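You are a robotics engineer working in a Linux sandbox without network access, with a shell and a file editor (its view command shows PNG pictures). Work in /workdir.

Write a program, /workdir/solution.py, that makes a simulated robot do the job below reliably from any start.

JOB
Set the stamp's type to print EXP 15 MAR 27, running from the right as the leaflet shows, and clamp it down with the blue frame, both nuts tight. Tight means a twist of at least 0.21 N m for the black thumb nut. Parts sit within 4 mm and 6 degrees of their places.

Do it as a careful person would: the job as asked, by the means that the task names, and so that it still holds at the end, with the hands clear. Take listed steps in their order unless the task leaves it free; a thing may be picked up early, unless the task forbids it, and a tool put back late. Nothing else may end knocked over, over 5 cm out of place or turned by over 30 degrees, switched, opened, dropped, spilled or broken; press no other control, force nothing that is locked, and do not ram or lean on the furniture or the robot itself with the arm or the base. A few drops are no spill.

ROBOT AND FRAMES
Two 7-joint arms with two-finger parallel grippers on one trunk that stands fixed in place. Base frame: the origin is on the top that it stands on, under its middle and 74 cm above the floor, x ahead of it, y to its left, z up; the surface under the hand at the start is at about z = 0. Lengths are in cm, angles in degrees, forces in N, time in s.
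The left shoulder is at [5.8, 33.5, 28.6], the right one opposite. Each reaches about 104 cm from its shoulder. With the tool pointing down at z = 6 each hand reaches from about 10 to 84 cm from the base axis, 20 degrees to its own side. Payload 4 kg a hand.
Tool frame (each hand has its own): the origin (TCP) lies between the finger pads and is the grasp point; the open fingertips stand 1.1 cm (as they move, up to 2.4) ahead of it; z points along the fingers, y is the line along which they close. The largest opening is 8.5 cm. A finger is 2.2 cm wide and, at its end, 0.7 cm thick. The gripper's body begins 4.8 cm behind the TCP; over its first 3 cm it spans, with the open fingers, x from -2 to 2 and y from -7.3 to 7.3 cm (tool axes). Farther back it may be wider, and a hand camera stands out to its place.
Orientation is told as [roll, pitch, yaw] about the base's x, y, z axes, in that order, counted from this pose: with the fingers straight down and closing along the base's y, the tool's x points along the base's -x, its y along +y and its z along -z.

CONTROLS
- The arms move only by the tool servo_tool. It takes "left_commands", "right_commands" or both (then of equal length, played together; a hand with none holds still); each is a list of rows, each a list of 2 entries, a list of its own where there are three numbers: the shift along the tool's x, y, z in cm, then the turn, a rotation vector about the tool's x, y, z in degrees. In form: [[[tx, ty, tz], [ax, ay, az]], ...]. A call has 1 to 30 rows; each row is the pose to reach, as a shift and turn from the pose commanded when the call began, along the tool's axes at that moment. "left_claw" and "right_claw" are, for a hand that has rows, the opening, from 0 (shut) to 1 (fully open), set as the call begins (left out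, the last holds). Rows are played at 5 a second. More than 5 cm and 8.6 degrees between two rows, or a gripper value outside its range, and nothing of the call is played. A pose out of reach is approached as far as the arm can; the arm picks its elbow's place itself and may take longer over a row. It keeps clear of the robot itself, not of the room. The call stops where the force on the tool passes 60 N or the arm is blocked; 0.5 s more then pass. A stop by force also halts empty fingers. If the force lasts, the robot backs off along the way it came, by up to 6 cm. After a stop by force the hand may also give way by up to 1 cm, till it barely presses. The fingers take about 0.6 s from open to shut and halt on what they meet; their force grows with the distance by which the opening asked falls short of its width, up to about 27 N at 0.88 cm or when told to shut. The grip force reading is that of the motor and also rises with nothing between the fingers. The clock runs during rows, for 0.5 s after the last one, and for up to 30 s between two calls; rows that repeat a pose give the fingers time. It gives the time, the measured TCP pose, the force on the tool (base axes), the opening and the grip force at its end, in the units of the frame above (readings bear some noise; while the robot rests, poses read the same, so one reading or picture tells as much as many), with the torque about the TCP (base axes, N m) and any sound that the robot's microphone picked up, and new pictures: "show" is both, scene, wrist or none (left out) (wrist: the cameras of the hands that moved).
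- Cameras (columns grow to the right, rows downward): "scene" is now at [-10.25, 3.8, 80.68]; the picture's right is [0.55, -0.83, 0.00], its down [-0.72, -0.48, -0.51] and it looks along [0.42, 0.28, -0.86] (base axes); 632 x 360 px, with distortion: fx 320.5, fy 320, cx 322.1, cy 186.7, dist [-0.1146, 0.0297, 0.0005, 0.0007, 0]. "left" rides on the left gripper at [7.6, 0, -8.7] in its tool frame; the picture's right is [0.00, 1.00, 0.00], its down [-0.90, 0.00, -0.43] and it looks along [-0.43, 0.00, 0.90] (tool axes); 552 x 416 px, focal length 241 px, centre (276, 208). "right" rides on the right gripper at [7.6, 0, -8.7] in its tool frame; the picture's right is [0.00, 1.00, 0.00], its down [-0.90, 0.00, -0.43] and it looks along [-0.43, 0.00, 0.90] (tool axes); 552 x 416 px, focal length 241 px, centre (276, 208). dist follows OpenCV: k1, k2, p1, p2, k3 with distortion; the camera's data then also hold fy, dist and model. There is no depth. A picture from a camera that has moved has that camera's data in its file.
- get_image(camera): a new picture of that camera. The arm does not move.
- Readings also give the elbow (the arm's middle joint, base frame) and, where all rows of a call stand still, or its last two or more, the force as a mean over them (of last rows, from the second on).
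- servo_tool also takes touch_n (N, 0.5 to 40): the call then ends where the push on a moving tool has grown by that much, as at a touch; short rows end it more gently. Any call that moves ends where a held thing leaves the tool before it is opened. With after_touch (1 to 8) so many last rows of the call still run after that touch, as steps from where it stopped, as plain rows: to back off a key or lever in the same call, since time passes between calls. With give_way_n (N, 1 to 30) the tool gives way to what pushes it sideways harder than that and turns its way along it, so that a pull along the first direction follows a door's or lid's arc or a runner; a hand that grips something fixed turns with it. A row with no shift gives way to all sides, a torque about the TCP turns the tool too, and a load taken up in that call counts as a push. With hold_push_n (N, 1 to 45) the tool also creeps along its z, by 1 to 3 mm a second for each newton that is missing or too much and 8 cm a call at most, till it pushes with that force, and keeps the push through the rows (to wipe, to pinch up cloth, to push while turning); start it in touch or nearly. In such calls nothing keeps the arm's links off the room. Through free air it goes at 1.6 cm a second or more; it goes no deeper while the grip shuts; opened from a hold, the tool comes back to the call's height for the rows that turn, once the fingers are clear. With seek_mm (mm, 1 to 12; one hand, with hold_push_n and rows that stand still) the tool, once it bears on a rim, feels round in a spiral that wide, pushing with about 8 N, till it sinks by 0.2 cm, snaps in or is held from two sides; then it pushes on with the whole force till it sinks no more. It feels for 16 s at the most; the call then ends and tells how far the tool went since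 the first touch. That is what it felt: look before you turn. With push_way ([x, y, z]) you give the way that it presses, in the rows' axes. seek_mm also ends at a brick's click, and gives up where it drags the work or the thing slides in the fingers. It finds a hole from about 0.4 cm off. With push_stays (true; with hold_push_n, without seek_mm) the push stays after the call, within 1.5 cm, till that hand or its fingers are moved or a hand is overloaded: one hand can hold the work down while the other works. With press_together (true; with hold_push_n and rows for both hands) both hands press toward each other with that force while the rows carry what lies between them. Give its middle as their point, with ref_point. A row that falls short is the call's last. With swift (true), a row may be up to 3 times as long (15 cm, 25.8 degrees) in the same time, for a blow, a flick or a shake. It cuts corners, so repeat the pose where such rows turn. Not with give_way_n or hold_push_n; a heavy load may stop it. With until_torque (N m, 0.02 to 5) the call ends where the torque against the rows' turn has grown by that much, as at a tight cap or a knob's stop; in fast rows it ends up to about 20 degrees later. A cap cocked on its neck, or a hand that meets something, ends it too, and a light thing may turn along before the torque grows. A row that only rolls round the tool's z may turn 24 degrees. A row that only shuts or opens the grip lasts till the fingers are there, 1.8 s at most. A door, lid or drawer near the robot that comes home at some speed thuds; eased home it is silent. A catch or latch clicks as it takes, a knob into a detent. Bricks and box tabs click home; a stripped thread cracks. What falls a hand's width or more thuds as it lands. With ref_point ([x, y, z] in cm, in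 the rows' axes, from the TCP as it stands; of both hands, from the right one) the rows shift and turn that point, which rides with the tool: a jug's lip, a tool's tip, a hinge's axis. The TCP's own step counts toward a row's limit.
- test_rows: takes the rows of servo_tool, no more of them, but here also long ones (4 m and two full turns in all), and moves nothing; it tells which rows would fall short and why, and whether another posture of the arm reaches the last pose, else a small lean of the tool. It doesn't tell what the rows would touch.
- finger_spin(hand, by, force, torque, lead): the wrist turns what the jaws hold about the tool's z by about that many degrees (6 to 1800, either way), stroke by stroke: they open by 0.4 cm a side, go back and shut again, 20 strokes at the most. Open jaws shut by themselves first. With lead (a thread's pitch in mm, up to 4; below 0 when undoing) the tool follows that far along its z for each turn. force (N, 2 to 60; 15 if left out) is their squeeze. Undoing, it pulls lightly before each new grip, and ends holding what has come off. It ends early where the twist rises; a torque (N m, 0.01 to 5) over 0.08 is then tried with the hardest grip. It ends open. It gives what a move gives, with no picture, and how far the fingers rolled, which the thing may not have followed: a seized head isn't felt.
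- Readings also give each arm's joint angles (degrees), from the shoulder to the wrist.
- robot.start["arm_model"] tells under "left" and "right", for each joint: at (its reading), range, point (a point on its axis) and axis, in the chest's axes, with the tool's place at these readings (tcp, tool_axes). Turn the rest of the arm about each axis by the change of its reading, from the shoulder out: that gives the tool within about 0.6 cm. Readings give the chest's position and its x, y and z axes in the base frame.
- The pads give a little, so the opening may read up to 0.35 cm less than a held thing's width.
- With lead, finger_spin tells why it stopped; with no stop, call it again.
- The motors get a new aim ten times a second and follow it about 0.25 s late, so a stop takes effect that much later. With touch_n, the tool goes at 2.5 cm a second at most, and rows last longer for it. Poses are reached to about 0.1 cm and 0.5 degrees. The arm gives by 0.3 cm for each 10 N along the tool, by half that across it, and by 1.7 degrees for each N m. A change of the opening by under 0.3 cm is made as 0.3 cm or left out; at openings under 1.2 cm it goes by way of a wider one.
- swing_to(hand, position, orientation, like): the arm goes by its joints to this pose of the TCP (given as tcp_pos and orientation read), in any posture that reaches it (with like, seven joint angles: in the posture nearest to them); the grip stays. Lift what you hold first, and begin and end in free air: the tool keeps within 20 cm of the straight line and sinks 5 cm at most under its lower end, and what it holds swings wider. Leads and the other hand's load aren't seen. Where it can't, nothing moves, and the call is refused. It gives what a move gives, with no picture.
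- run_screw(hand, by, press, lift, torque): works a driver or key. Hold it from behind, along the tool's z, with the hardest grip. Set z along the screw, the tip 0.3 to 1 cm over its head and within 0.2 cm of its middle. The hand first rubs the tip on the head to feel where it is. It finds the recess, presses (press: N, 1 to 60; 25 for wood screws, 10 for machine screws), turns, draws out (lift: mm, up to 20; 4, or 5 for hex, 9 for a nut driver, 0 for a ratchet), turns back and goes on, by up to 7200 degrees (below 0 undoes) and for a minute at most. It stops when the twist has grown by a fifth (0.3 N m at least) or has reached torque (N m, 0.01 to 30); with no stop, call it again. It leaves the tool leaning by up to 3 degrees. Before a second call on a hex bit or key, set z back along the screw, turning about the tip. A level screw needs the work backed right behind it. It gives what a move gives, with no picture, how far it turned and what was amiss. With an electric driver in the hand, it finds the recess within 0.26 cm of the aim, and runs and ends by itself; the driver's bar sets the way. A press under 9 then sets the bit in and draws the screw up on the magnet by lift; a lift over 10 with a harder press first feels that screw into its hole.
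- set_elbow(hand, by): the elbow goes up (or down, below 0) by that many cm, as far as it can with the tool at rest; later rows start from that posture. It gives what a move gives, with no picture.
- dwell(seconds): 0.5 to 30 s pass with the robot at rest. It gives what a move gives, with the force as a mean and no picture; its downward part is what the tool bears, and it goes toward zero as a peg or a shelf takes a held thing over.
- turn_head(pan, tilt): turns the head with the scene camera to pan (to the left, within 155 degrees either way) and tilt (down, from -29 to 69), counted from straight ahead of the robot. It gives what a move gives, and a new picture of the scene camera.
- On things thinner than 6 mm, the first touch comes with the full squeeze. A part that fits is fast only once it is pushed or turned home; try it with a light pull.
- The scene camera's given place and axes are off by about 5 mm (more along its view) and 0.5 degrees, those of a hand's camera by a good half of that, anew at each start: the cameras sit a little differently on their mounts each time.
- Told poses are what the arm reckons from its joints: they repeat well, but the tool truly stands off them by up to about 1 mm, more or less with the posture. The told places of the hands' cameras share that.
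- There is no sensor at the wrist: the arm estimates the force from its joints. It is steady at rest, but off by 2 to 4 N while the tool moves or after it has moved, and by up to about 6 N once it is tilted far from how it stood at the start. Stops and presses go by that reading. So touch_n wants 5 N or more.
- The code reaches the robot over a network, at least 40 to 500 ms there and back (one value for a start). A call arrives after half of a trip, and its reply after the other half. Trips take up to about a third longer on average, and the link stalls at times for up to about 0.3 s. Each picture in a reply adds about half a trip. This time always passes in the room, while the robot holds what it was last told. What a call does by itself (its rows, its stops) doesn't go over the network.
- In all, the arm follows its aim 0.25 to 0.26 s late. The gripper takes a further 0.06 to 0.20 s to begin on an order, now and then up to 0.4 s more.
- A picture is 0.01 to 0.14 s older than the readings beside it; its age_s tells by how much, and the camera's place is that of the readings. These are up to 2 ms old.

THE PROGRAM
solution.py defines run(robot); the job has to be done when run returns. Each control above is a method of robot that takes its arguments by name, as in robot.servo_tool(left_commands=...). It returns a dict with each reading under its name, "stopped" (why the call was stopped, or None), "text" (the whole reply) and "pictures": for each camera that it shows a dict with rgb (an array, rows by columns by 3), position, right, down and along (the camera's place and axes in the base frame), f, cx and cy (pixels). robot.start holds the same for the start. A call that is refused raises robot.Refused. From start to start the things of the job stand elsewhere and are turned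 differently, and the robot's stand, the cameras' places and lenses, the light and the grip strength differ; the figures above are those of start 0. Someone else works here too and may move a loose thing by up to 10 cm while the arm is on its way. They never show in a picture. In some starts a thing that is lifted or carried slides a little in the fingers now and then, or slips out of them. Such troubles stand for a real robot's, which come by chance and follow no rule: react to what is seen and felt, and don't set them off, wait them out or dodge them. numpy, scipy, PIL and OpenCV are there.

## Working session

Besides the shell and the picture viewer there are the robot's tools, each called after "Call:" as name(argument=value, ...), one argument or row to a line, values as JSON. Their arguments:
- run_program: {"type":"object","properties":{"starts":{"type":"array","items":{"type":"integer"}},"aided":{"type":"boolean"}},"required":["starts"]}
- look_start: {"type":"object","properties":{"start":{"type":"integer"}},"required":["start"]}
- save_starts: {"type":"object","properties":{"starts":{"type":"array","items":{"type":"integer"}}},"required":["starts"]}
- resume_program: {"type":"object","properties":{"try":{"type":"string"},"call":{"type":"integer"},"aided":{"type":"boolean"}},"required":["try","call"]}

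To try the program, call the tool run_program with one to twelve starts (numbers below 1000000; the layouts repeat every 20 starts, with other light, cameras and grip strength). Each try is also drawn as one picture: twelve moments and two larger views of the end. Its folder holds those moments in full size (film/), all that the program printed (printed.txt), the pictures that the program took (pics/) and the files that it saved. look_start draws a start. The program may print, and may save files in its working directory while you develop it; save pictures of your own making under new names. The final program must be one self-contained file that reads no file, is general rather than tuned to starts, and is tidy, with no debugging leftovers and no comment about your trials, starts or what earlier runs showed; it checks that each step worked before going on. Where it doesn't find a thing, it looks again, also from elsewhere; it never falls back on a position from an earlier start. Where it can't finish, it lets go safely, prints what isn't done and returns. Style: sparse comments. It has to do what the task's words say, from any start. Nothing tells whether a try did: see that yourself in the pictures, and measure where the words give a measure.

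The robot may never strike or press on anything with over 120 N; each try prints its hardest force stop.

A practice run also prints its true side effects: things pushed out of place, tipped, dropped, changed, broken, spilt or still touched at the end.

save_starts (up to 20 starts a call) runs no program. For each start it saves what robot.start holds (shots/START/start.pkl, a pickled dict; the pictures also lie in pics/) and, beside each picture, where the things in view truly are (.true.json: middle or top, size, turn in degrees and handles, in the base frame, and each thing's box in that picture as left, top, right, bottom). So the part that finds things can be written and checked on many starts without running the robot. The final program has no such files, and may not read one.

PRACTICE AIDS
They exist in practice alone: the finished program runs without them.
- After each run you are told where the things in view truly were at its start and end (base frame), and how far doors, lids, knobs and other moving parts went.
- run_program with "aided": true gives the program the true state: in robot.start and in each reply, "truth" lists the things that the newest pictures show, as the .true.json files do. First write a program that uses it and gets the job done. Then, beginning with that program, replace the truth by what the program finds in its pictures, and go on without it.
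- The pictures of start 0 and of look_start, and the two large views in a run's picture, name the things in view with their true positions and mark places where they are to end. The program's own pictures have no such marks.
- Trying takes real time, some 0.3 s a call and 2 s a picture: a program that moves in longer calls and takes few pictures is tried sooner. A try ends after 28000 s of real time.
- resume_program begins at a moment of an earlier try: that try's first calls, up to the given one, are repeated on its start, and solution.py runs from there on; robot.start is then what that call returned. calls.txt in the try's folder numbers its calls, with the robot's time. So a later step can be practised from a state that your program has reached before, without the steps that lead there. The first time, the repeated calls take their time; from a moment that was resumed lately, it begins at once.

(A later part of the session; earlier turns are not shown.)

```bash
cd /workdir/dev; cat b_see.py
```

```text
# ---------------------------------------------------------------- parts

def box(x0, x1, y0, y1, z0, z1):
    return np.array([(x, y, z) for x in (x0, x1) for y in (y0, y1) for z in (z0, z1)], float)


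def disc(radius, z0, z1, x=0.0, sides=20):
    angles = np.linspace(0, 2 * np.pi, sides, endpoint=False)
    return np.array([(x + radius * np.cos(a), radius * np.sin(a), z) for a in angles for z in (z0, z1)])


def ring(points):
    points = np.array(points, float)
    return list(zip(points, np.roll(points, -1, axis=0)))


def rectangle(x, y, z):
    return ring([(-x, -y, z), (x, -y, z), (x, y, z), (-x, y, z)])


def circle(radius, z, x=0.0, sides=20):
    return ring(disc(radius, z, z, x, sides)[::2])


def pieces(edges, length):
    """The edges cut into stretches of about that length, with small gaps between them."""
    stretches = []
    for a, b in np.array(edges, float):
        count = max(1, round(np.linalg.norm(b - a) / length))
        stretches += [[a + (b - a) * (k + s) / count for s in (0.12, 0.88)] for k in range(count)]
    return np.array(stretches)


class Shape:
    """Convex solids of one material, the edges that show on them, and the ways they can rest on a flat."""

    def __init__(self, solids, edges=(), material=None, rests=()):
        self.solids, self.edges, self.material = solids, edges, material
        self.rests = [np.eye(4), *rests]
        self.planes = [np.unique(ConvexHull(solid).equations.round(5), axis=0) for solid in solids]
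        self.corners = np.vstack(solids)
        self.size = np.ptp(self.corners, axis=0)
        self.middle = self.corners.min(axis=0) + self.size / 2
        self.radius = np.linalg.norm(self.corners - self.middle, axis=1).max()

    def standing(self, attitude, spot):
        """The pose with that attitude whose middle is over the spot and whose lowest corner is at its height."""
        middle = apply(attitude, self.middle)
        return shift(spot[0] - middle[0], spot[1] - middle[1], spot[2] - apply(attitude, self.corners)[:, 2].min()) @ attitude


class Part:
    def __init__(self, shape, pose, name=None):
        self.shape, self.pose, self.name = shape, pose, name

    def at(self, pose):
        return Part(self.shape, pose, self.name)

    @property
    def centre(self):
        return apply(self.pose, self.shape.middle)

    @property
    def corners(self):
        return apply(self.pose, self.shape.corners)

    @property
    def solids(self):
        return [apply(self.pose, solid) for solid in self.shape.solids]

    def distance(self, points):
        """How far the points are outside the part, at least; negative inside."""
        local = (points - self.pose[:3, 3]) @ self.pose[:3, :3]
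        return np.min([(local @ planes[:, :3].T + planes[:, 3]).max(axis=-1) for planes in self.shape.planes], axis=0)

    def hides(self, points, eye):
        points, eye = apply(inv(self.pose), points), apply(inv(self.pose), eye)
        hidden = np.zeros(len(points), bool)
        for planes in self.shape.planes:
            start, end = points @ planes[:, :3].T + planes[:, 3] + 0.02, planes[:, :3] @ eye + planes[:, 3] + 0.02
            crossing = start / np.where(np.abs(start - end) < 1e-9, 1e-9, start - end)
            enters = np.where(start > end, crossing, 0).max(axis=1)
            leaves = np.where(start > end, 1, crossing).min(axis=1)
            hidden |= np.maximum(enters, 0) < np.minimum(leaves, 1)
        return hidden


def clearance(points, things, enough=1.0):
    """The least distance from the points to the table and the things, or `enough` where it is more."""
    least = min(enough, points[:, 2].min())
    for thing in things:
        local = (points - thing.pose[:3, 3]) @ thing.pose[:3, :3]
        near = (np.abs(local - thing.shape.middle) < thing.shape.size / 2 + enough).all(axis=1)
        if near.any():
            least = min(least, thing.distance(points[near]).min())
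    return least


def type_shape(width, height):
    x = width / 2
    profile = [(-1.1, 0), (1.1, 0), (1.1, 1.2), (0.8, 1.2), (0.8, height), (-0.8, height), (-0.8, 1.2), (-1.1, 1.2)]
    edges = [edge for side in (-x, x) for edge in ring([(side, y, z) for y, z in profile])]
    edges += [((-x, y, z), (x, y, z)) for y, z in profile]
    rests = [turn(y=90), turn(x=90 + np.degrees(np.arctan2(0.3, height - 1.2))), turn(x=180)]
    return Shape([box(-x, x, -1.1, 1.1, 0, 1.2), box(-x, x, -0.8, 0.8, 0, height)], pieces(edges, 0.7), 'brass', rests)


def holder_shape():
    solids = [box(-12.2, 12.2, -3, 3, 0, 1.4), box(-11.8, -6.7, -2.3, 2.3, 0, 2.6), box(6.7, 11.8, -2.3, 2.3, 0, 2.6),
              box(-11.8, 11.8, -2.3, -1.15, 0, 2.6), box(-11.8, 11.8, 1.15, 2.3, 0, 2.6),
              disc(0.28, 2.6, STUD_TOP, -STUD, 8), disc(0.28, 2.6, STUD_TOP, STUD, 8)]
    edges = rectangle(12.2, 3, 1.4) + rectangle(11.8, 2.3, 2.6) + rectangle(6.7, 1.15, 2.6) + rectangle(6.7, 1.15, 1.4)
    edges += [((-6, -3, 0), (6, -3, 0)), ((-6, -2.3, 1.4), (6, -2.3, 1.4))]
    edges += [edge for x in (-6, 6) for edge in (((x, -3, 0), (x, -3, 1.4)), ((x, -2.3, 1.4), (x, -3, 1.4)))]
    return Shape(solids, pieces(edges, 1.0))


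def clamped_shape():
    """The holder with the frame on it."""
    top = pieces(rectangle(11.6, 2, NUT_SEAT) + rectangle(6.8, 0.9, NUT_SEAT), 0.7)
    return Shape(HOLDER.solids + [solid + [0, 0, FRAME_SEAT] for solid in FRAME.solids], np.r_[HOLDER.edges, top])


def frame_shape():
    solids = [box(-11.6, -6.8, -2, 2, 0, 0.5), box(6.8, 11.6, -2, 2, 0, 0.5),
              box(-11.6, 11.6, -2, -0.9, 0, 0.5), box(-11.6, 11.6, 0.9, 2, 0, 0.5)]
    edges = [edge for z in (0, 0.5) for edge in rectangle(11.6, 2, z) + rectangle(6.8, 0.9, z)]
    return Shape(solids, pieces(edges + circle(0.38, 0.5, -STUD, 6) + circle(0.38, 0.5, STUD, 6), 1.0), 'blue')


def nut_shape():
    edges = circle(1.385, 0.45) + circle(1.385, 1.4) + circle(0.93, 0, sides=14) + circle(0.35, 0, sides=6) + circle(0.35, 1.4, sides=6)
    return Shape([disc(1.4, 0.45, 1.4), disc(0.93, 0, 0.45)], pieces(edges, 1.0), 'black', [turn(y=90), turn(x=180)])


def tray_shape(x, y, fittings=()):
    rims = [rim * [s, s, 1] for rim in (box(x - 0.6, x, -y, y, 0, 1.2), box(-x, x, y - 0.6, y, 0, 1.2)) for s in (1, -1)]
    edges = [np.multiply(edge, [s, s, 1]) for s in (1, -1)
             for edge in (((x, 2 - y, 1.2), (x, y - 2, 1.2)), ((2 - x, y, 1.2), (x - 2, y, 1.2)))]
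    return Shape([box(-x, x, -y, y, 0, 0.6), *rims, *fittings], pieces(edges, 2.0), 'brown')


def pads_shape():
    """The outline that the pads of the open fingers show to the hand camera."""
    outline = np.array([(0.98, 5.03, -2.4), (0.98, 5.02, 0.95), (0.98, 4.21, 0.95), (-0.96, 4.21, 0.95), (-0.96, 4.21, -2.6)])
    edges = np.stack([outline[:-1], outline[1:]], axis=1)
    return Shape([box(-0.9, 0.9, 4.3, 4.9, -2, 0.9)], pieces(np.r_[edges, edges * [1, -1, 1]], 0.55))


def gripper_solids(opening):
    """Convex pieces of the gripper in the tool frame: pads first, then links and palm."""
    y, z = opening / 2, tip_length(opening)
    halves = [box(-1.1, 1.1, y, y + 0.75, z - 3.75, z),
              box(-0.7, 0.7, y + 0.7, y + 1.4, z - 3.75, z - 0.6),
              box(-1.4, 1.4, y, y + 2.0, z - 5.2, z - 3.6),
              np.r_[box(-2, 2, y - 0.1, y + 1.8, z - 5.6, z - 5.2), box(-2, 2, 0.6, 2.2, -8.6, -8)],
              np.r_[box(-1.4, 1.4, y + 1.2, y + 3.3, z - 5.6, z - 4.2), box(-1.4, 1.4, 3, 6.9, -8.6, -7.4)]]
    return [solid * [1, side, 1] for solid in halves for side in (1, -1)] + [box(-3, 3, -3.7, 3.7, -8.6, -6.0)]


STUD, STUD_TOP = 10.0, 4.8
SLOT_END, SLOT_FLOOR, FRAME_SEAT, NUT_SEAT, THREAD_START = 6.7, 1.4, 2.6, 3.1, 3.7
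HOLDER, FRAME, NUT, PADS = holder_shape(), frame_shape(), nut_shape(), pads_shape()
CLAMPED, STUD_END = clamped_shape(), Shape([disc(0.29, NUT_SEAT - 0.1, STUD_TOP)], material='bare')
WORD, DIGIT, BLANK = type_shape(3.3, 2.6), type_shape(1.3, 2.6), type_shape(1.3, 2.3)
TYPE_TRAY = tray_shape(10, 9.5)
CLAMP_TRAY = tray_shape(13.5, 7.5, [box(x - 0.5, x + 0.5, -0.5, 5.5, 0, 1.8) for x in (-8, 8)])
SHAPES = {'brass': [WORD, DIGIT, BLANK], 'blue': [FRAME], 'black': [NUT]}


# ---------------------------------------------------------------- pictures

def ramp(value, low, high):
    return np.clip((value - low) / (high - low), 0, 1)


def round_kernel(size):
    return cv2.getStructuringElement(cv2.MORPH_ELLIPSE, (size, size))


class Blob:
    def __init__(self, outline):
        self.outline = outline
        self.area = cv2.contourArea(np.float32(outline[:, :2]))
        (x, y), (a, b), angle = cv2.minAreaRect(np.float32(outline[:, :2]))
        self.centre, self.length, self.width = np.array([x, y, outline[0, 2]]), max(a, b), min(a, b)
        self.pose = shift(x, y) @ turn(z=angle + 90 * (b > a))


class View:
    """A picture with its camera, and how much each pixel looks like each material."""

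    def __init__(self, picture, camera, tool=None, opening=None):
        self.rgb = picture['rgb'].astype(np.float32)
        self.size = np.array(self.rgb.shape[1::-1])
        self.focus = np.array([picture['f'], picture.get('fy', picture['f'])])
        self.middle = np.array([picture['cx'], picture['cy']]) - 0.5
        self.dist = np.array(picture.get('dist', [0.0] * 5))
        self.camera, self.eye = camera, camera[:3, 3]
        self.clear = np.ones(self.rgb.shape[:2], np.float32)
        if tool is not None:
            gripper = [self.project(apply(tool, solid)) for solid in gripper_solids(opening)]
            self.clear = cv2.erode(self.clear - (painted(gripper, self.size, fine=1) > 0), np.ones((5, 5)))
        soft = cv2.GaussianBlur(self.rgb, (0, 0), 0.7) + 3
        red, green, blue = np.moveaxis(np.log(soft / self.table_colour(soft)), 2, 0)
        warm, yellow = red - green, green - blue
        brass = np.minimum(ramp(yellow - 1.25 * warm, 0.05, 0.19), ramp(yellow, 0.08, 0.3))
        brass = np.maximum(brass, ramp(yellow - warm, 0.04, 0.1) * ramp(yellow, 0.13, 0.21) * ramp(green, -0.5, -0.25))
        bluish = ramp(-warm - 0.5 * yellow, 0.1, 0.4)
        dark = ramp(-np.maximum(red, blue), 0.45, 0.85)
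        self.layers = {'brass': brass, 'blue': bluish, 'bare': 1 - bluish, 'red': ramp(warm - yellow, 0.15, 0.55),
                       'brown': np.minimum(ramp(warm, 0.08, 0.2), ramp(yellow, 0.06, 0.16)),
                       'black': dark * (1 - ramp(warm, 0.05, 0.2)) * (1 - brass) * (1 - bluish)}

    def table_colour(self, soft):
        pixels = soft[::4, ::4][self.clear[::4, ::4] > 0]
        for limit in (0.2, 0.1):
            tint = np.log(pixels / pixels[:, 1:2])
            middle = np.median(tint, axis=0) if limit < 0.2 else 0
            pixels = pixels[np.abs(tint - middle).max(axis=1) < limit]
        return np.median(pixels[pixels[:, 1] >= np.median(pixels[:, 1])], axis=0)

    def depth(self, points):
        return (np.asarray(points) - self.eye) @ self.camera[:3, 2]

    def project(self, points):
        local = (np.asarray(points) - self.eye) @ self.camera[:3, :3]
        flat = local[..., :2] / np.maximum(local[..., 2:], 0.5)
        if self.dist.any():
            k1, k2, p1, p2, k3 = self.dist
            x, y = flat[..., 0], flat[..., 1]
            r2 = x * x + y * y
            gain = 1 + r2 * (k1 + r2 * (k2 + r2 * k3))
            flat = np.stack([x * gain + 2 * p1 * x * y + p2 * (r2 + 2 * x * x),
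                             y * gain + 2 * p2 * x * y + p1 * (r2 + 2 * y * y)], axis=-1)
        return flat * self.focus + self.middle

    def meet(self, pixels, height):
        """Where the pixels' rays meet the level plane at that height."""
        flat = ((np.asarray(pixels, float) - self.middle) / self.focus).reshape(-1, 1, 2)
        flat = cv2.undistortPoints(flat, np.eye(3), self.dist)[:, 0]
        rays = np.c_[flat, np.ones(len(flat))] @ self.camera[:3, :3].T
        points = self.eye + rays * (height - self.eye[2]) / np.minimum(rays[:, 2:], -0.01)
        return points.reshape(np.shape(pixels)[:-1] + (3,))

    def sample(self, layer, points):
        """The layer's values where the points (a grid of them) show."""
        pixels = np.clip(self.project(points), -9, 9999).astype(np.float32)
        return cv2.remap(layer, pixels[..., 0], pixels[..., 1], cv2.INTER_LINEAR)

    def shows(self, points):
        """Which points are in the picture and not behind the gripper."""
        return (self.depth(points) > 3) & (self.sample(self.clear, points[None])[0] > 0.99)

    def blobs(self, materials, height, least, known=()):
        """The blobs of these materials, of at least that area, that the known parts don't explain."""
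        mask = (np.max([self.layers[material] for material in materials], axis=0) * self.clear > 0.45).astype(np.uint8)
        if known:
            covered = painted([self.project(solid) for part in known for solid in part.solids], self.size, fine=1)
            mask[cv2.dilate(covered, round_kernel(5)) > 0] = 0
        outlines = cv2.findContours(cv2.morphologyEx(mask, cv2.MORPH_CLOSE, round_kernel(3)), cv2.RETR_EXTERNAL, cv2.CHAIN_APPROX_NONE)[0]
        blobs = [Blob(self.meet(outline[:, 0], height)) for outline in outlines if len(outline) > 5]
        return [blob for blob in blobs if blob.area >= least]

    def overlooks(self, point, margin):
        """Whether the picture shows the point steeply from above, with some of its surroundings."""
        sight = self.eye - point
        around = point + margin * np.array([(1, 0, 0), (-1, 0, 0), (0, 1, 0), (0, -1, 0)])
        return sight[2] > 0.72 * np.linalg.norm(sight) and self.shows(around).all()

    def edges_near(self, a, b, reach):
        """For stretches from pixel a to pixel b: a point on the nearest real edge, its normal and its strength."""
        length = np.linalg.norm(b - a, axis=1)
        normal = (b - a)[:, ::-1] * [-1, 1] / np.maximum(length, 1e-6)[:, None]
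        offsets = np.arange(-reach - 3, reach + 3.1, 0.25)
        along = a[:, None] + (b - a)[:, None] * np.linspace(0.05, 0.95, 8)[:, None]
        grid = (along[:, :, None] + normal[:, None, None] * offsets[:, None]).reshape(-1, len(offsets), 2)
        profile = cv2.remap(self.rgb, *np.moveaxis(grid.astype(np.float32), 2, 0), cv2.INTER_CUBIC,
                            borderMode=cv2.BORDER_REPLICATE).reshape(len(a), 8, -1, 3).mean(axis=1)
        slope = gaussian_filter1d(4 * np.linalg.norm(gaussian_filter1d(profile, 2, axis=1, order=1), axis=2), 2, axis=1)
        peaks = (slope[:, 1:-1] >= slope[:, :-2]) & (slope[:, 1:-1] > slope[:, 2:]) & (np.abs(offsets[1:-1]) <= reach)
        merit = peaks * np.sqrt(slope[:, 1:-1]) * np.exp(-(offsets[1:-1] / reach) ** 2)
        best = merit.argmax(axis=1) + 1
        before, peak, after = (slope[np.arange(len(a)), best + k] for k in (-1, 0, 1))
        offset = offsets[best] + 0.125 * np.clip((before - after) / np.minimum(before - 2 * peak + after, -1e-9), -2, 2)
        strength = (merit.max(axis=1) > 0) * ramp(peak, 1.5, 9.5) * np.sqrt(np.minimum(1, length / 8))
        return (a + b) / 2 + normal * offset[:, None], normal, strength


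def painted(outlines, size, fine=4):
    """The share of each pixel that the hulls of these sets of pixels cover."""
    canvas = np.zeros((size[1] * fine, size[0] * fine), np.uint8)
    for pixels in outlines:
        corners = np.round(np.clip((pixels + 0.5) * fine - 0.5, -2e4, 2e4) * 8).astype(np.int32)
        cv2.fillConvexPoly(canvas, cv2.convexHull(corners), 255, shift=3)
    return cv2.resize(canvas, tuple(size), interpolation=cv2.INTER_AREA) / np.float32(255)


class Patch:
    """A small map of the blob of one material that a view shows at a point."""

    def __init__(self, view, material, point, radius, others):
        self.view, self.size = view, 48 if radius < 6 else 96
        ball = np.clip(view.project(point + radius * np.r_[np.eye(3), -np.eye(3)]), 0, view.size)
        self.step = max(np.ptp(ball, axis=0).max() / self.size, 0.1)
        self.corner = (ball.min(axis=0) + ball.max(axis=0) - self.step * (self.size - 1)) / 2
        self.pixels = (self.corner + self.step * np.indices((self.size, self.size)).T).astype(np.float32)
        self.found, self.weight = self.taken(view.layers[material]), self.taken(view.clear)
        level = view.meet(self.pixels, point[2]).reshape(-1, 3)
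        for other in others:
            if np.linalg.norm(other.centre - point) < other.shape.radius + 2 * radius:
                alike = other.shape.material == material
                mask = self.cover(other) > 0 if alike else other.hides(level, view.eye).reshape(self.size, -1)
                self.weight *= 1 - cv2.dilate(mask.astype(np.float32), round_kernel(3))
        if radius < 6:
            tight, wide = (cv2.morphologyEx(self.found * self.weight, cv2.MORPH_CLOSE, round_kernel(k)) for k in (3, 9))
            self.found = np.maximum(tight, np.minimum(wide, 2 * self.taken(view.layers['black']) + tight))
            self.keep_nearest_blob((view.project(point) - self.corner) / self.step)

    def taken(self, layer):
        return cv2.remap(cv2.GaussianBlur(layer, (0, 0), 0.4 * self.step), self.pixels, None, cv2.INTER_LINEAR)

    def keep_nearest_blob(self, pixel):
        solid = cv2.morphologyEx((self.found * self.weight > 0.5).astype(np.uint8), cv2.MORPH_OPEN, round_kernel(3))
        count, labels, stats, middles = cv2.connectedComponentsWithStats(solid)
        if count > 1:
            nearest = 1 + np.argmin(np.linalg.norm(middles[1:] - pixel, axis=1) - np.sqrt(stats[1:, 4]))
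            self.found *= cv2.dilate((labels == nearest).astype(np.uint8), round_kernel(5))

    def cover(self, part):
        return painted([(self.view.project(solid) - self.corner) / self.step for solid in part.solids], [self.size] * 2)

    def footprint(self, height):
        return self.view.meet(self.pixels[::2, ::2][(self.found * self.weight)[::2, ::2] > 0.5], height)

    def centroid(self):
        mass = self.found * self.weight + 1e-6
        return (self.pixels * mass[..., None]).sum(axis=(0, 1)) / mass.sum()


# ---------------------------------------------------------------- fitting

LEVEL = (1, 1, 0.01, 0.01, 0.01, 10)
LOOSE = (1, 1, 1, 20, 20, 20)


def nudged(part, step, pivot=None):
    pivot = part.centre if pivot is None else pivot
    return part.at(shift(*(pivot + step[:3])) @ turn(*step[3:]) @ shift(*-pivot) @ part.pose)


def improve(errors, step, spread, probe, scale):
    """One robust Gauss-Newton round on a pose step whose expected size is `spread`."""
    now = errors(step)
    slopes = np.zeros((len(now), 6))
    for k in np.flatnonzero(np.array(spread) > 0.02):
        change = np.eye(6)[k] * probe[k // 3]
        slopes[:, k] = (errors(step + change) - errors(step - change)) / (2 * change[k])
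    weighted = slopes.T / (1 + (now / scale) ** 2)
    prior = np.diag(1 / np.square(spread))
    return step - np.linalg.solve(weighted @ slopes + prior, weighted @ now + prior @ step)


def fit_edges(views, part, spread, reaches=(3, 2, 1.5), others=(), pivot=None):
    """Moves the part till its edges lie on those in the views; also tells the share that do."""
    step, found = np.zeros(6), []

    def errors(step):
        middles = apply(nudged(part, step, pivot).pose, part.shape.edges.mean(axis=1))
        return np.concatenate([((view.project(middles[shown]) - point) * normal).sum(axis=1) * strength
                               for view, shown, point, normal, strength in found]) / 0.5

    for reach in reaches:
        current, found = nudged(part, step, pivot), []
        ends = apply(current.pose, part.shape.edges).reshape(-1, 3)
        for view in views:
            shown = view.shows(ends)
            for blocker in [current, *others]:
                if np.linalg.norm(blocker.centre - current.centre) < blocker.shape.radius + part.shape.radius + 3:
                    shown &= ~blocker.hides(ends, view.eye)
            shown = shown.reshape(-1, 2).all(axis=1)
            if shown.any():
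                pixels = view.project(ends.reshape(-1, 2, 3)[shown])
                found.append((view, shown, *view.edges_near(pixels[:, 0], pixels[:, 1], reach)))
        if not found:
            return part, 0.0
        for _ in range(3):
            step = improve(errors, step, spread, (0.01, 0.1), reach / 2)
    strength = np.concatenate([item[4] for item in found])
    near = np.abs(errors(step)) * 0.5 < 0.8 * strength
    return nudged(part, step, pivot), float(np.sum(strength * near) / (len(strength) + 3))


def overlap(patches, part):
    """How well the part's outline and the patches' blobs agree, from 0 to 1."""
    covers = [patch.cover(part) for patch in patches]
    both = sum((np.minimum(cover, patch.found) * patch.weight).sum() for cover, patch in zip(covers, patches))
    either = sum((np.maximum(cover, patch.found) * patch.weight).sum() for cover, patch in zip(covers, patches))
    return both / (either + 2)


def fit_outline(patches, part, spread, rounds=5):
    def errors(step):
        moved = nudged(part, step)
        return np.concatenate([cv2.GaussianBlur((patch.cover(moved) - patch.found) * patch.weight, (0, 0), 1.0).ravel()
                               for patch in patches]) / 0.25

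    step = np.zeros(6)
    for _ in range(rounds):
        step = improve(errors, step, spread, (0.15, 10 / part.shape.radius), 4.0)
    return nudged(part, step)


def floors_under(points, things):
    """The heights of the surfaces that lie under a fair share of the points."""
    columns = np.stack(np.broadcast_arrays(points[:, :1], points[:, 1:2], np.arange(0, 4.1, 0.1)), axis=2)
    tops = np.zeros(len(points), int)
    for thing in things:
        if np.linalg.norm(points - thing.centre, axis=1).min() < thing.shape.radius:
            tops = np.maximum(tops, ((thing.distance(columns) < 0.03) * np.arange(columns.shape[1])).max(axis=1))
    counts = np.bincount(tops)
    return [0.1 * k for k in np.argsort(-counts)[:3] if counts[k] > 0.04 * len(points)]


def crossing(patches, guess):
    """The point that the patches' blobs show, near the guess in height."""
    heights = guess[2] + np.arange(-1.5, 3, 0.1)
    points = np.array([[patch.view.meet(pixel, z) for z in heights] for patch in patches for pixel in [patch.centroid()]])
    return points.mean(axis=0)[np.argmin(points.var(axis=0).sum(axis=1) + 0.001 * (heights - guess[2]) ** 2)]
```

```bash
cd /workdir/dev; cat b2_read.py c_plan.py
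```

```text
# ---------------------------------------------------------------- telling the parts

def glyphs(names, drawing):
    """Bitmaps of 0.1 cm a cell, mirrored as they stand on the type."""
    rows = [line.split() for line in drawing.strip().splitlines()]
    cells = [np.float32([[cell == '.' for cell in row[k][::-1]] for row in rows]) for k in range(len(names))]
    return {name: cv2.GaussianBlur(np.pad(bitmap, 1, constant_values=1), (0, 0), 0.6) for name, bitmap in zip(names, cells)}


GLYPH_HEIGHT = 2.72
GLYPHS = {WORD: glyphs(['EXP', 'MAR', 'APR'], """
    #########.###....###.#######.. ###....###.....##.....######.. ....###....#######...######...
    #########..###..###..########. ###....###....####....#######. ...#####...########..#######..
    ###........###..###..###..#### ####..####....####....##...### ...#####...##...###..##...###.
    ###.........######...###...### ####..####....####....##...### ...##.##...##....##..##...###.
    ###..........####....###...### ####..####...######...##...### ..###.###..##...###..##...###.
    ########.....####....###..#### ##.####.##...##..##...#######. ..##...##..########..#######..
    ########.....####....########. ##.####.##...##..##...######.. ..##...##..#######...######...
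    ###..........####....#######.. ##.####.##..########..##.###.. .#########.##........##.###...
    ###.........######...###...... ##..##..##..########..##..###. .#########.##........##..###..
    ###........###..###..###...... ##..##..##..##....##..##..###. .##.....##.##........##..###..
    ###........###..###..###...... ##......##.###....###.##...### ###.....#####........##...###.
    #########.###....###.###...... ##......##.##......##.##...### ##.......####........##...###.
    #########.###....###.###...... ##......##.##......##.##....## ##.......####........##....###
    """), DIGIT: glyphs(['1', '2', '4', '5', '7', '8'], """
    ...###... ..#####.. ....####. .#######. ######### ..#####..
    .#####... .#######. ....####. .#######. ######### .#######.
    ######... .##...### ...#####. .##...... ......### .##...##.
    ...###... .##...### ...#####. .##...... ......##. ###...###
    ...###... ......##. ..##.###. .#####... .....###. .##...##.
    ...###... .....###. .###.###. ########. .....##.. ..#####..
    ...###... ....###.. .##..###. ###..###. ....###.. ..#####..
    ...###... ...###... ##...###. ......### ....##... .##...##.
    ...###... ..###.... ######### ......### ...###... ###...###
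    ...###... .###..... ######### ##....### ...###... ###...###
    ...###... .##...... .....###. ###..###. ...##.... ###...###
    ######### ######### .....###. .#######. ..###.... .#######.
    ######### ######### .....###. ..####... ..###.... ..#####..
    """)}


def top_face(view, part, height, margin):
    """The top of a piece of type as a square-on picture; None where it doesn't show."""
    x, y = part.shape.size[0] / 2 + margin, 0.8 + margin
    grid = np.stack(np.broadcast_arrays(np.arange(-x, x + 0.01, 0.1), np.arange(y, -y - 0.01, -0.1)[:, None], height), axis=2)
    sight = view.eye - part.centre
    if sight @ part.pose[:3, 2] < 0.55 * np.linalg.norm(sight) or not view.shows(apply(part.pose, [[0, 0, height]]))[0]:
        return None
    return view.sample(view.rgb, apply(part.pose, grid))[..., :2].mean(axis=2)


def ink(face):
    """How much of a face is dark strokes; the edge of a shadow doesn't count."""
    return cv2.morphologyEx(face, cv2.MORPH_BLACKHAT, np.ones((5, 5))).mean() / face.mean()


def read(views, part):
    """The piece named and turned as its top reads, and how sure that is (None where the top doesn't show)."""
    height, margin = (2.3, -0.2) if part.shape is BLANK else (GLYPH_HEIGHT, 0.2)
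    faces = [face for view in views if (face := top_face(view, part, height, margin)) is not None]
    if not faces:
        return part, None
    if part.shape is BLANK:
        sure = 1 - 10 * np.mean([ink(face) for face in faces])
        return Part(BLANK, part.pose, 'blank' if sure > 0.55 else part.name), sure
    readings = []
    for (name, bitmap), half_turns in product(GLYPHS[part.shape].items(), (0, 1)):
        match = np.mean([cv2.matchTemplate(face, np.rot90(bitmap, 2 * half_turns).copy(), cv2.TM_CCOEFF_NORMED).max()
                         * ramp(ink(face[3:-3, 3:-3]), 0.015, 0.045) for face in faces])
        expected = name == part.name and not half_turns
        readings.append((match + 0.12 * expected, match, name, half_turns))
    score, sure, name, half_turns = max(readings)
    if score < 0.65:
        return Part(part.shape, part.pose), sure
    return Part(part.shape, part.pose @ turn(z=180 * half_turns), name), sure


def lettered(view, shape, spot, margin=1.0):
    """The upright piece near the spot whose lettering fits the picture best."""
    best = (-1, None)
    for yaw in range(0, 360, 10):
        part = Part(shape, shift(*spot) @ turn(z=yaw))
        face = top_face(view, part, GLYPH_HEIGHT, margin)
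        for bitmap in GLYPHS[shape].values() if face is not None else ():
            match = cv2.matchTemplate(face, bitmap, cv2.TM_CCOEFF_NORMED)
            _, sure, _, (column, row) = cv2.minMaxLoc(match)
            if sure > best[0]:
                best = sure, part.at(part.pose @ shift(0.1 * column - 0.05 * (match.shape[1] - 1), 0.05 * (len(match) - 1) - 0.1 * row))
    return [best[1]] if best[0] > 0.65 else []


def settle(views, patches, part, spread, others):
    """Fits the part's edges from a near pose; gives it with a merit of about 1 for a true find."""
    twists = (0, -9, 9) if part.shape.material == 'brass' else (0,)
    fits = [fit_edges(views, nudged(part, np.array([0, 0, 0, 0, 0, twist])), spread, others=others) for twist in twists]
    part, support = max(fits, key=lambda fit: fit[1])
    merit = overlap(patches, part)
    if part.shape.material == 'brass':
        part, sure = read(views, part)
        if sure is not None and part.shape is BLANK:
            merit += 0.4 * min(sure - 0.55, 0.05)
        elif sure is not None:
            merit = max(merit, 3 * sure - 1.7) + 0.4 * (sure - 0.55)
    return part, merit + 0.3 * support


def resting_guesses(patches, shape, rest, floor):
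    """The two most likely headings of a part that rests in this way."""
    height = apply(shape.standing(rest, (0, 0, floor)), shape.middle)[2]
    x, y, _ = np.mean([patch.view.meet(patch.centroid(), height) for patch in patches], axis=0)
    turned = [Part(shape, shape.standing(turn(z=yaw) @ rest, (x, y, floor))) for yaw in range(0, 360, 15)]
    turned.sort(key=lambda part: -overlap(patches, part))
    _, across, up = turned[0].pose[:3, :3].T
    unlike = [part for part in turned if min(abs(part.pose[:3, 1] @ across), part.pose[:3, 2] @ up) < 0.75]
    slides = [shift(x=share * shape.radius) for share in (0, -0.15, 0.15, -0.3, 0.3, -0.45, 0.45)]
    return [max((part.at(part.pose @ slide) for slide in slides), key=lambda slid: overlap(patches, slid))
            for part in turned[:1] + unlike[:1]]


def recognise(views, shapes, point, others):
    """The part that best explains the blob at the point, and its merit."""
    radius = max(shape.radius for shape in shapes) + 1.2
    patches = [Patch(view, shapes[0].material, point, radius, others) for view in views if view.shows(point[None])[0]]
    patches = [patch for patch in patches if (patch.found * patch.weight > 0.5).sum() > 30]
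    if not patches:
        return None, 0.0
    centre = crossing(patches, point)
    floors = floors_under(np.vstack([patch.footprint(centre[2]) for patch in patches]), others)
    guesses = [part for shape in shapes for rest in shape.rests for floor in floors
               for part in resting_guesses(patches, shape, rest, floor)]
    guesses.sort(key=lambda part: -overlap(patches, part))
    guesses = [fit_outline(patches, part, LEVEL) for part in guesses[:9]]
    guesses += [part for shape in shapes if shape in GLYPHS for floor in floors
                for part in lettered(patches[0].view, shape, (*point[:2], floor))]
    fits = sorted((settle(views, patches, part, LEVEL, others) for part in guesses), key=lambda fit: -fit[1])
    if len(patches) > 1:
        attitudes = [turn(z=yaw) @ turn(*np.multiply(axis, tilt)) for yaw in range(0, 360, 30)
                     for axis in ((1, 0), (0, 1)) for tilt in (30, 60, 135)]
        leaning = [Part(shape, shift(*centre) @ attitude @ shift(*-shape.middle)) for shape in shapes for attitude in attitudes]
        leaning.sort(key=lambda part: -overlap(patches, part))
        for part in leaning[:3] + [nudged(part, np.r_[centre - part.centre, 0, 0, 0]) for part, _ in fits[:3]]:
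            part, merit = settle(views, patches, fit_outline(patches, part, LOOSE, rounds=8), LOOSE, others)
            afloat = abs(clearance(apply(part.pose, part.shape.edges.reshape(-1, 3)), others))
            fits.append((part, merit - 0.06 - 0.4 * max(0, afloat - 0.2)))
    return max(fits, key=lambda fit: fit[1])


def calibrated_mount(picture, told):
    """The hand camera's pose on the tool, from where it sees the open pads; and how well those fit."""
    view, fits = View(picture, told), []
    for offset in sorted(product((0, -0.35, 0.35), repeat=3), key=lambda offset: np.abs(offset).sum()):
        pads, _ = fit_edges([view], Part(PADS, shift(*offset)), [0.3] * 6, (10, 6, 4, 3, 2, 1.5), pivot=view.eye)
        fits.append(fit_edges([view], Part(PADS, shift(*pads.pose[:3, 3])), [0.3] * 6, (4, 3, 2, 1.5, 1.5), pivot=view.eye))
        if fits[-1][1] > 0.78:
            break
    pads, support = max(fits, key=lambda fit: fit[1])
    return inv(pads.pose) @ told if support > 0.65 else told, support


def told_camera(picture):
    camera = shift(*picture['position'])
    camera[:3, :3] = Rotation.from_matrix(np.transpose([picture['right'], picture['down'], picture['along']])).as_matrix()
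    return camera


# ---------------------------------------------------------------- grips and plans

TRAVEL, CARRY = 8.7, 6.0  # heights of the empty hand's TCP and of a carried part's lowest corner
Grip = namedtuple('Grip', 'pose width cost')
Plan = namedtuple('Plan', 'hand grip goal opening')


def grip_at(tips, width, cost):
    """The grip whose shut fingertips have this pose in the part's frame."""
    return Grip(tips @ DOWN @ shift(z=-tip_length(width)), width, cost)


def top_grips(shape):
    """Grips from above that leave room to put the part into its place."""
    grips = []
    for lean, flip in product(range(-24, 25, 3), (0, 180)):
        cos, sin = np.cos(np.radians(lean)), np.sin(np.radians(lean))
        attitude, corner = turn(y=-lean) @ turn(z=flip), 1.1 * abs(sin)
        if shape is FRAME:
            grips += [grip_at(shift(x, 0, z + corner * (z > 0)) @ attitude, 4.0, abs(lean) + abs(x) + 10 * (z + 0.3))
                      for x in (0, -4, 4) for z in (-0.3, 0.12)]
        elif shape is NUT:
            grips += [grip_at(turn(z=yaw) @ shift(z=0.35 + corner) @ attitude, 2.75, abs(lean)) for yaw in (0, 45, 90, 135)]
        else:
            # The pads must not overhang toward the piece that was set before.
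            x = min(0, shape.size[0] / 2 - 0.15 - 1.1 * cos - 1.45 * max(0, -sin / cos))
            grips.append(grip_at(shift(x, 0, 1.45 + corner) @ attitude, 1.6, abs(lean)))
    return grips


def faces(shape):
    """Pairs of opposite faces: their middle, with y from one to the other, and how far apart they are."""
    width, _, height = shape.size
    if shape is FRAME:
        return [(shift(x, 0, 0.25), 4.0) for x in (0, -5, 5)]
    if shape is NUT:
        return [(shift(z=0.9) @ turn(z=yaw), 2.75) for yaw in (0, 45, 90, 135)] + [(shift(z=0.7) @ turn(x=90), 1.4)]
    return [(shift(z=0.6 + height / 2), 1.6), (shift(z=0.6), 2.2),
            (shift(z=height / 2) @ turn(z=90), width), (shift(z=height / 2) @ turn(x=90), height)]


def workable(T):
    return T[2, 2] < -0.45 and abs(T[2, 1]) < 0.55


WRIST = Shape([box(2, 10.8, -4.6, 4.6, -13, -7.3), disc(4.6, -26, -8.6, sides=8), disc(7, -37, -26, sides=8)])


@lru_cache(maxsize=None)
def hand_points(opening):
    """Points all over the gripper, its camera and the wrist, in the tool frame."""
    solids = gripper_solids(opening) + WRIST.solids
    points = list(solids)
    for k, solid in enumerate(solids):
        pairs = {tuple(sorted(pair)) for face in ConvexHull(solid).simplices for pair in zip(face, np.roll(face, 1))}
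        points.append(pieces(solid[np.array(list(pairs))], 0.9 if k < 4 else 2.5 if k < 11 else 5.0).reshape(-1, 3))
    return np.vstack(points)


def finger_room(T, width, things, margin):
    """How much wider than the part the fingers can open at this pose."""
    room = 0.0
    for slack in (0.3, 1.4, 2.8, 4.0):
        if clearance(apply(T, hand_points(round(width + slack, 1))), things) < margin:
            break
        room = slack
    if room and things and Part(WRIST, T).distance(np.vstack([thing.corners for thing in things])).min() < 0.3:
        return 0.0
    return room


def turning_grips(part, attitude, things, margin):
    """Grips that suit the part both as it lies and when it is set down in that attitude."""
    shape, grips = part.shape, []
    own, set_down = [Part(shape, shift(z=50))], shape.standing(attitude, (0, 0, 0))
    holds = sorted(product((0.8, 0.5, 0.25, 0.0, -0.2), (0, -0.5, 0.5)), key=lambda hold: abs(hold[1]) / 3 - hold[0])
    for (face, width), lean, flip in product(faces(shape), np.arange(0, 360, 7.5), (0, 180)):
        centred = face @ turn(y=lean) @ turn(z=flip)
        ends = [pose @ centred @ DOWN for pose in (part.pose, set_down)]
        if not all(map(workable, ends)):
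            continue
        shut = hand_points(round(width + 0.3, 1))
        for depth, side in holds:
            cost = 10 * (0.8 - depth) + 3 * abs(side) + sum(tilt(T @ DOWN) ** 2 for T in ends) / 800
            grip = grip_at(centred @ shift(side, 0, -depth), width, cost)
            if (apply(set_down @ grip.pose, shut)[:, 2].min() > 0.2 and clearance(apply(own[0].pose @ grip.pose, shut), own) > 0.08
                    and finger_room(part.pose @ grip.pose, width, things, margin) > 1):
                grips.append(grip)
                break
    return grips


def lifted(part, grip, height=CARRY):
    """The tool pose that holds the part at carrying height over this place."""
    T = part.pose @ grip.pose
    return raised(T, max(height - part.corners[:, 2].min(), TRAVEL - T[2, 3], 1.5))


def effort(hand, T):
    return max(hand.strain(T), hand.strain(over(T, TRAVEL + 1))) if workable(T) else np.inf


def plans(hands, busy, part, grips, goals, things, margin=0.1):
    """Ways to move the part to one of the goals (pairs of a pose and a cost), the easiest first."""
    takes = []
    for grip in grips:
        T = part.pose @ grip.pose
        efforts = [(effort(hand, T) + 3 * (hand is not busy), hand) for hand in hands]
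        if min(cost for cost, _ in efforts) < np.inf and (room := finger_room(T, grip.width, things, margin)) > 1:
            takes += [(cost + grip.cost + 8 / room, hand, grip, min(room, 2.8)) for cost, hand in efforts if cost < np.inf]
    takes.sort(key=lambda take: take[0])
    options = [(cost + extra + effort(hand, goal @ grip.pose), Plan(hand, grip, goal, grip.width + room))
               for cost, hand, grip, room in takes[:max(30, 3000 // max(1, len(goals)))] for goal, extra in goals]
    for cost, plan in sorted(options, key=lambda option: option[0]):
        if cost == np.inf:
            return
        way = plan.hand.between(lifted(part, plan.grip), lifted(part.at(plan.goal), plan.grip), np.linspace(0, 1, 7))
        load = apply(inv(plan.grip.pose), part.shape.edges.reshape(-1, 3))
        if (finger_room(plan.goal @ plan.grip.pose, plan.grip.width, things, 0.1) > 1
                and all(clearance(apply(T, load), things) > 0.3 for T in way)):
            yield plan
```

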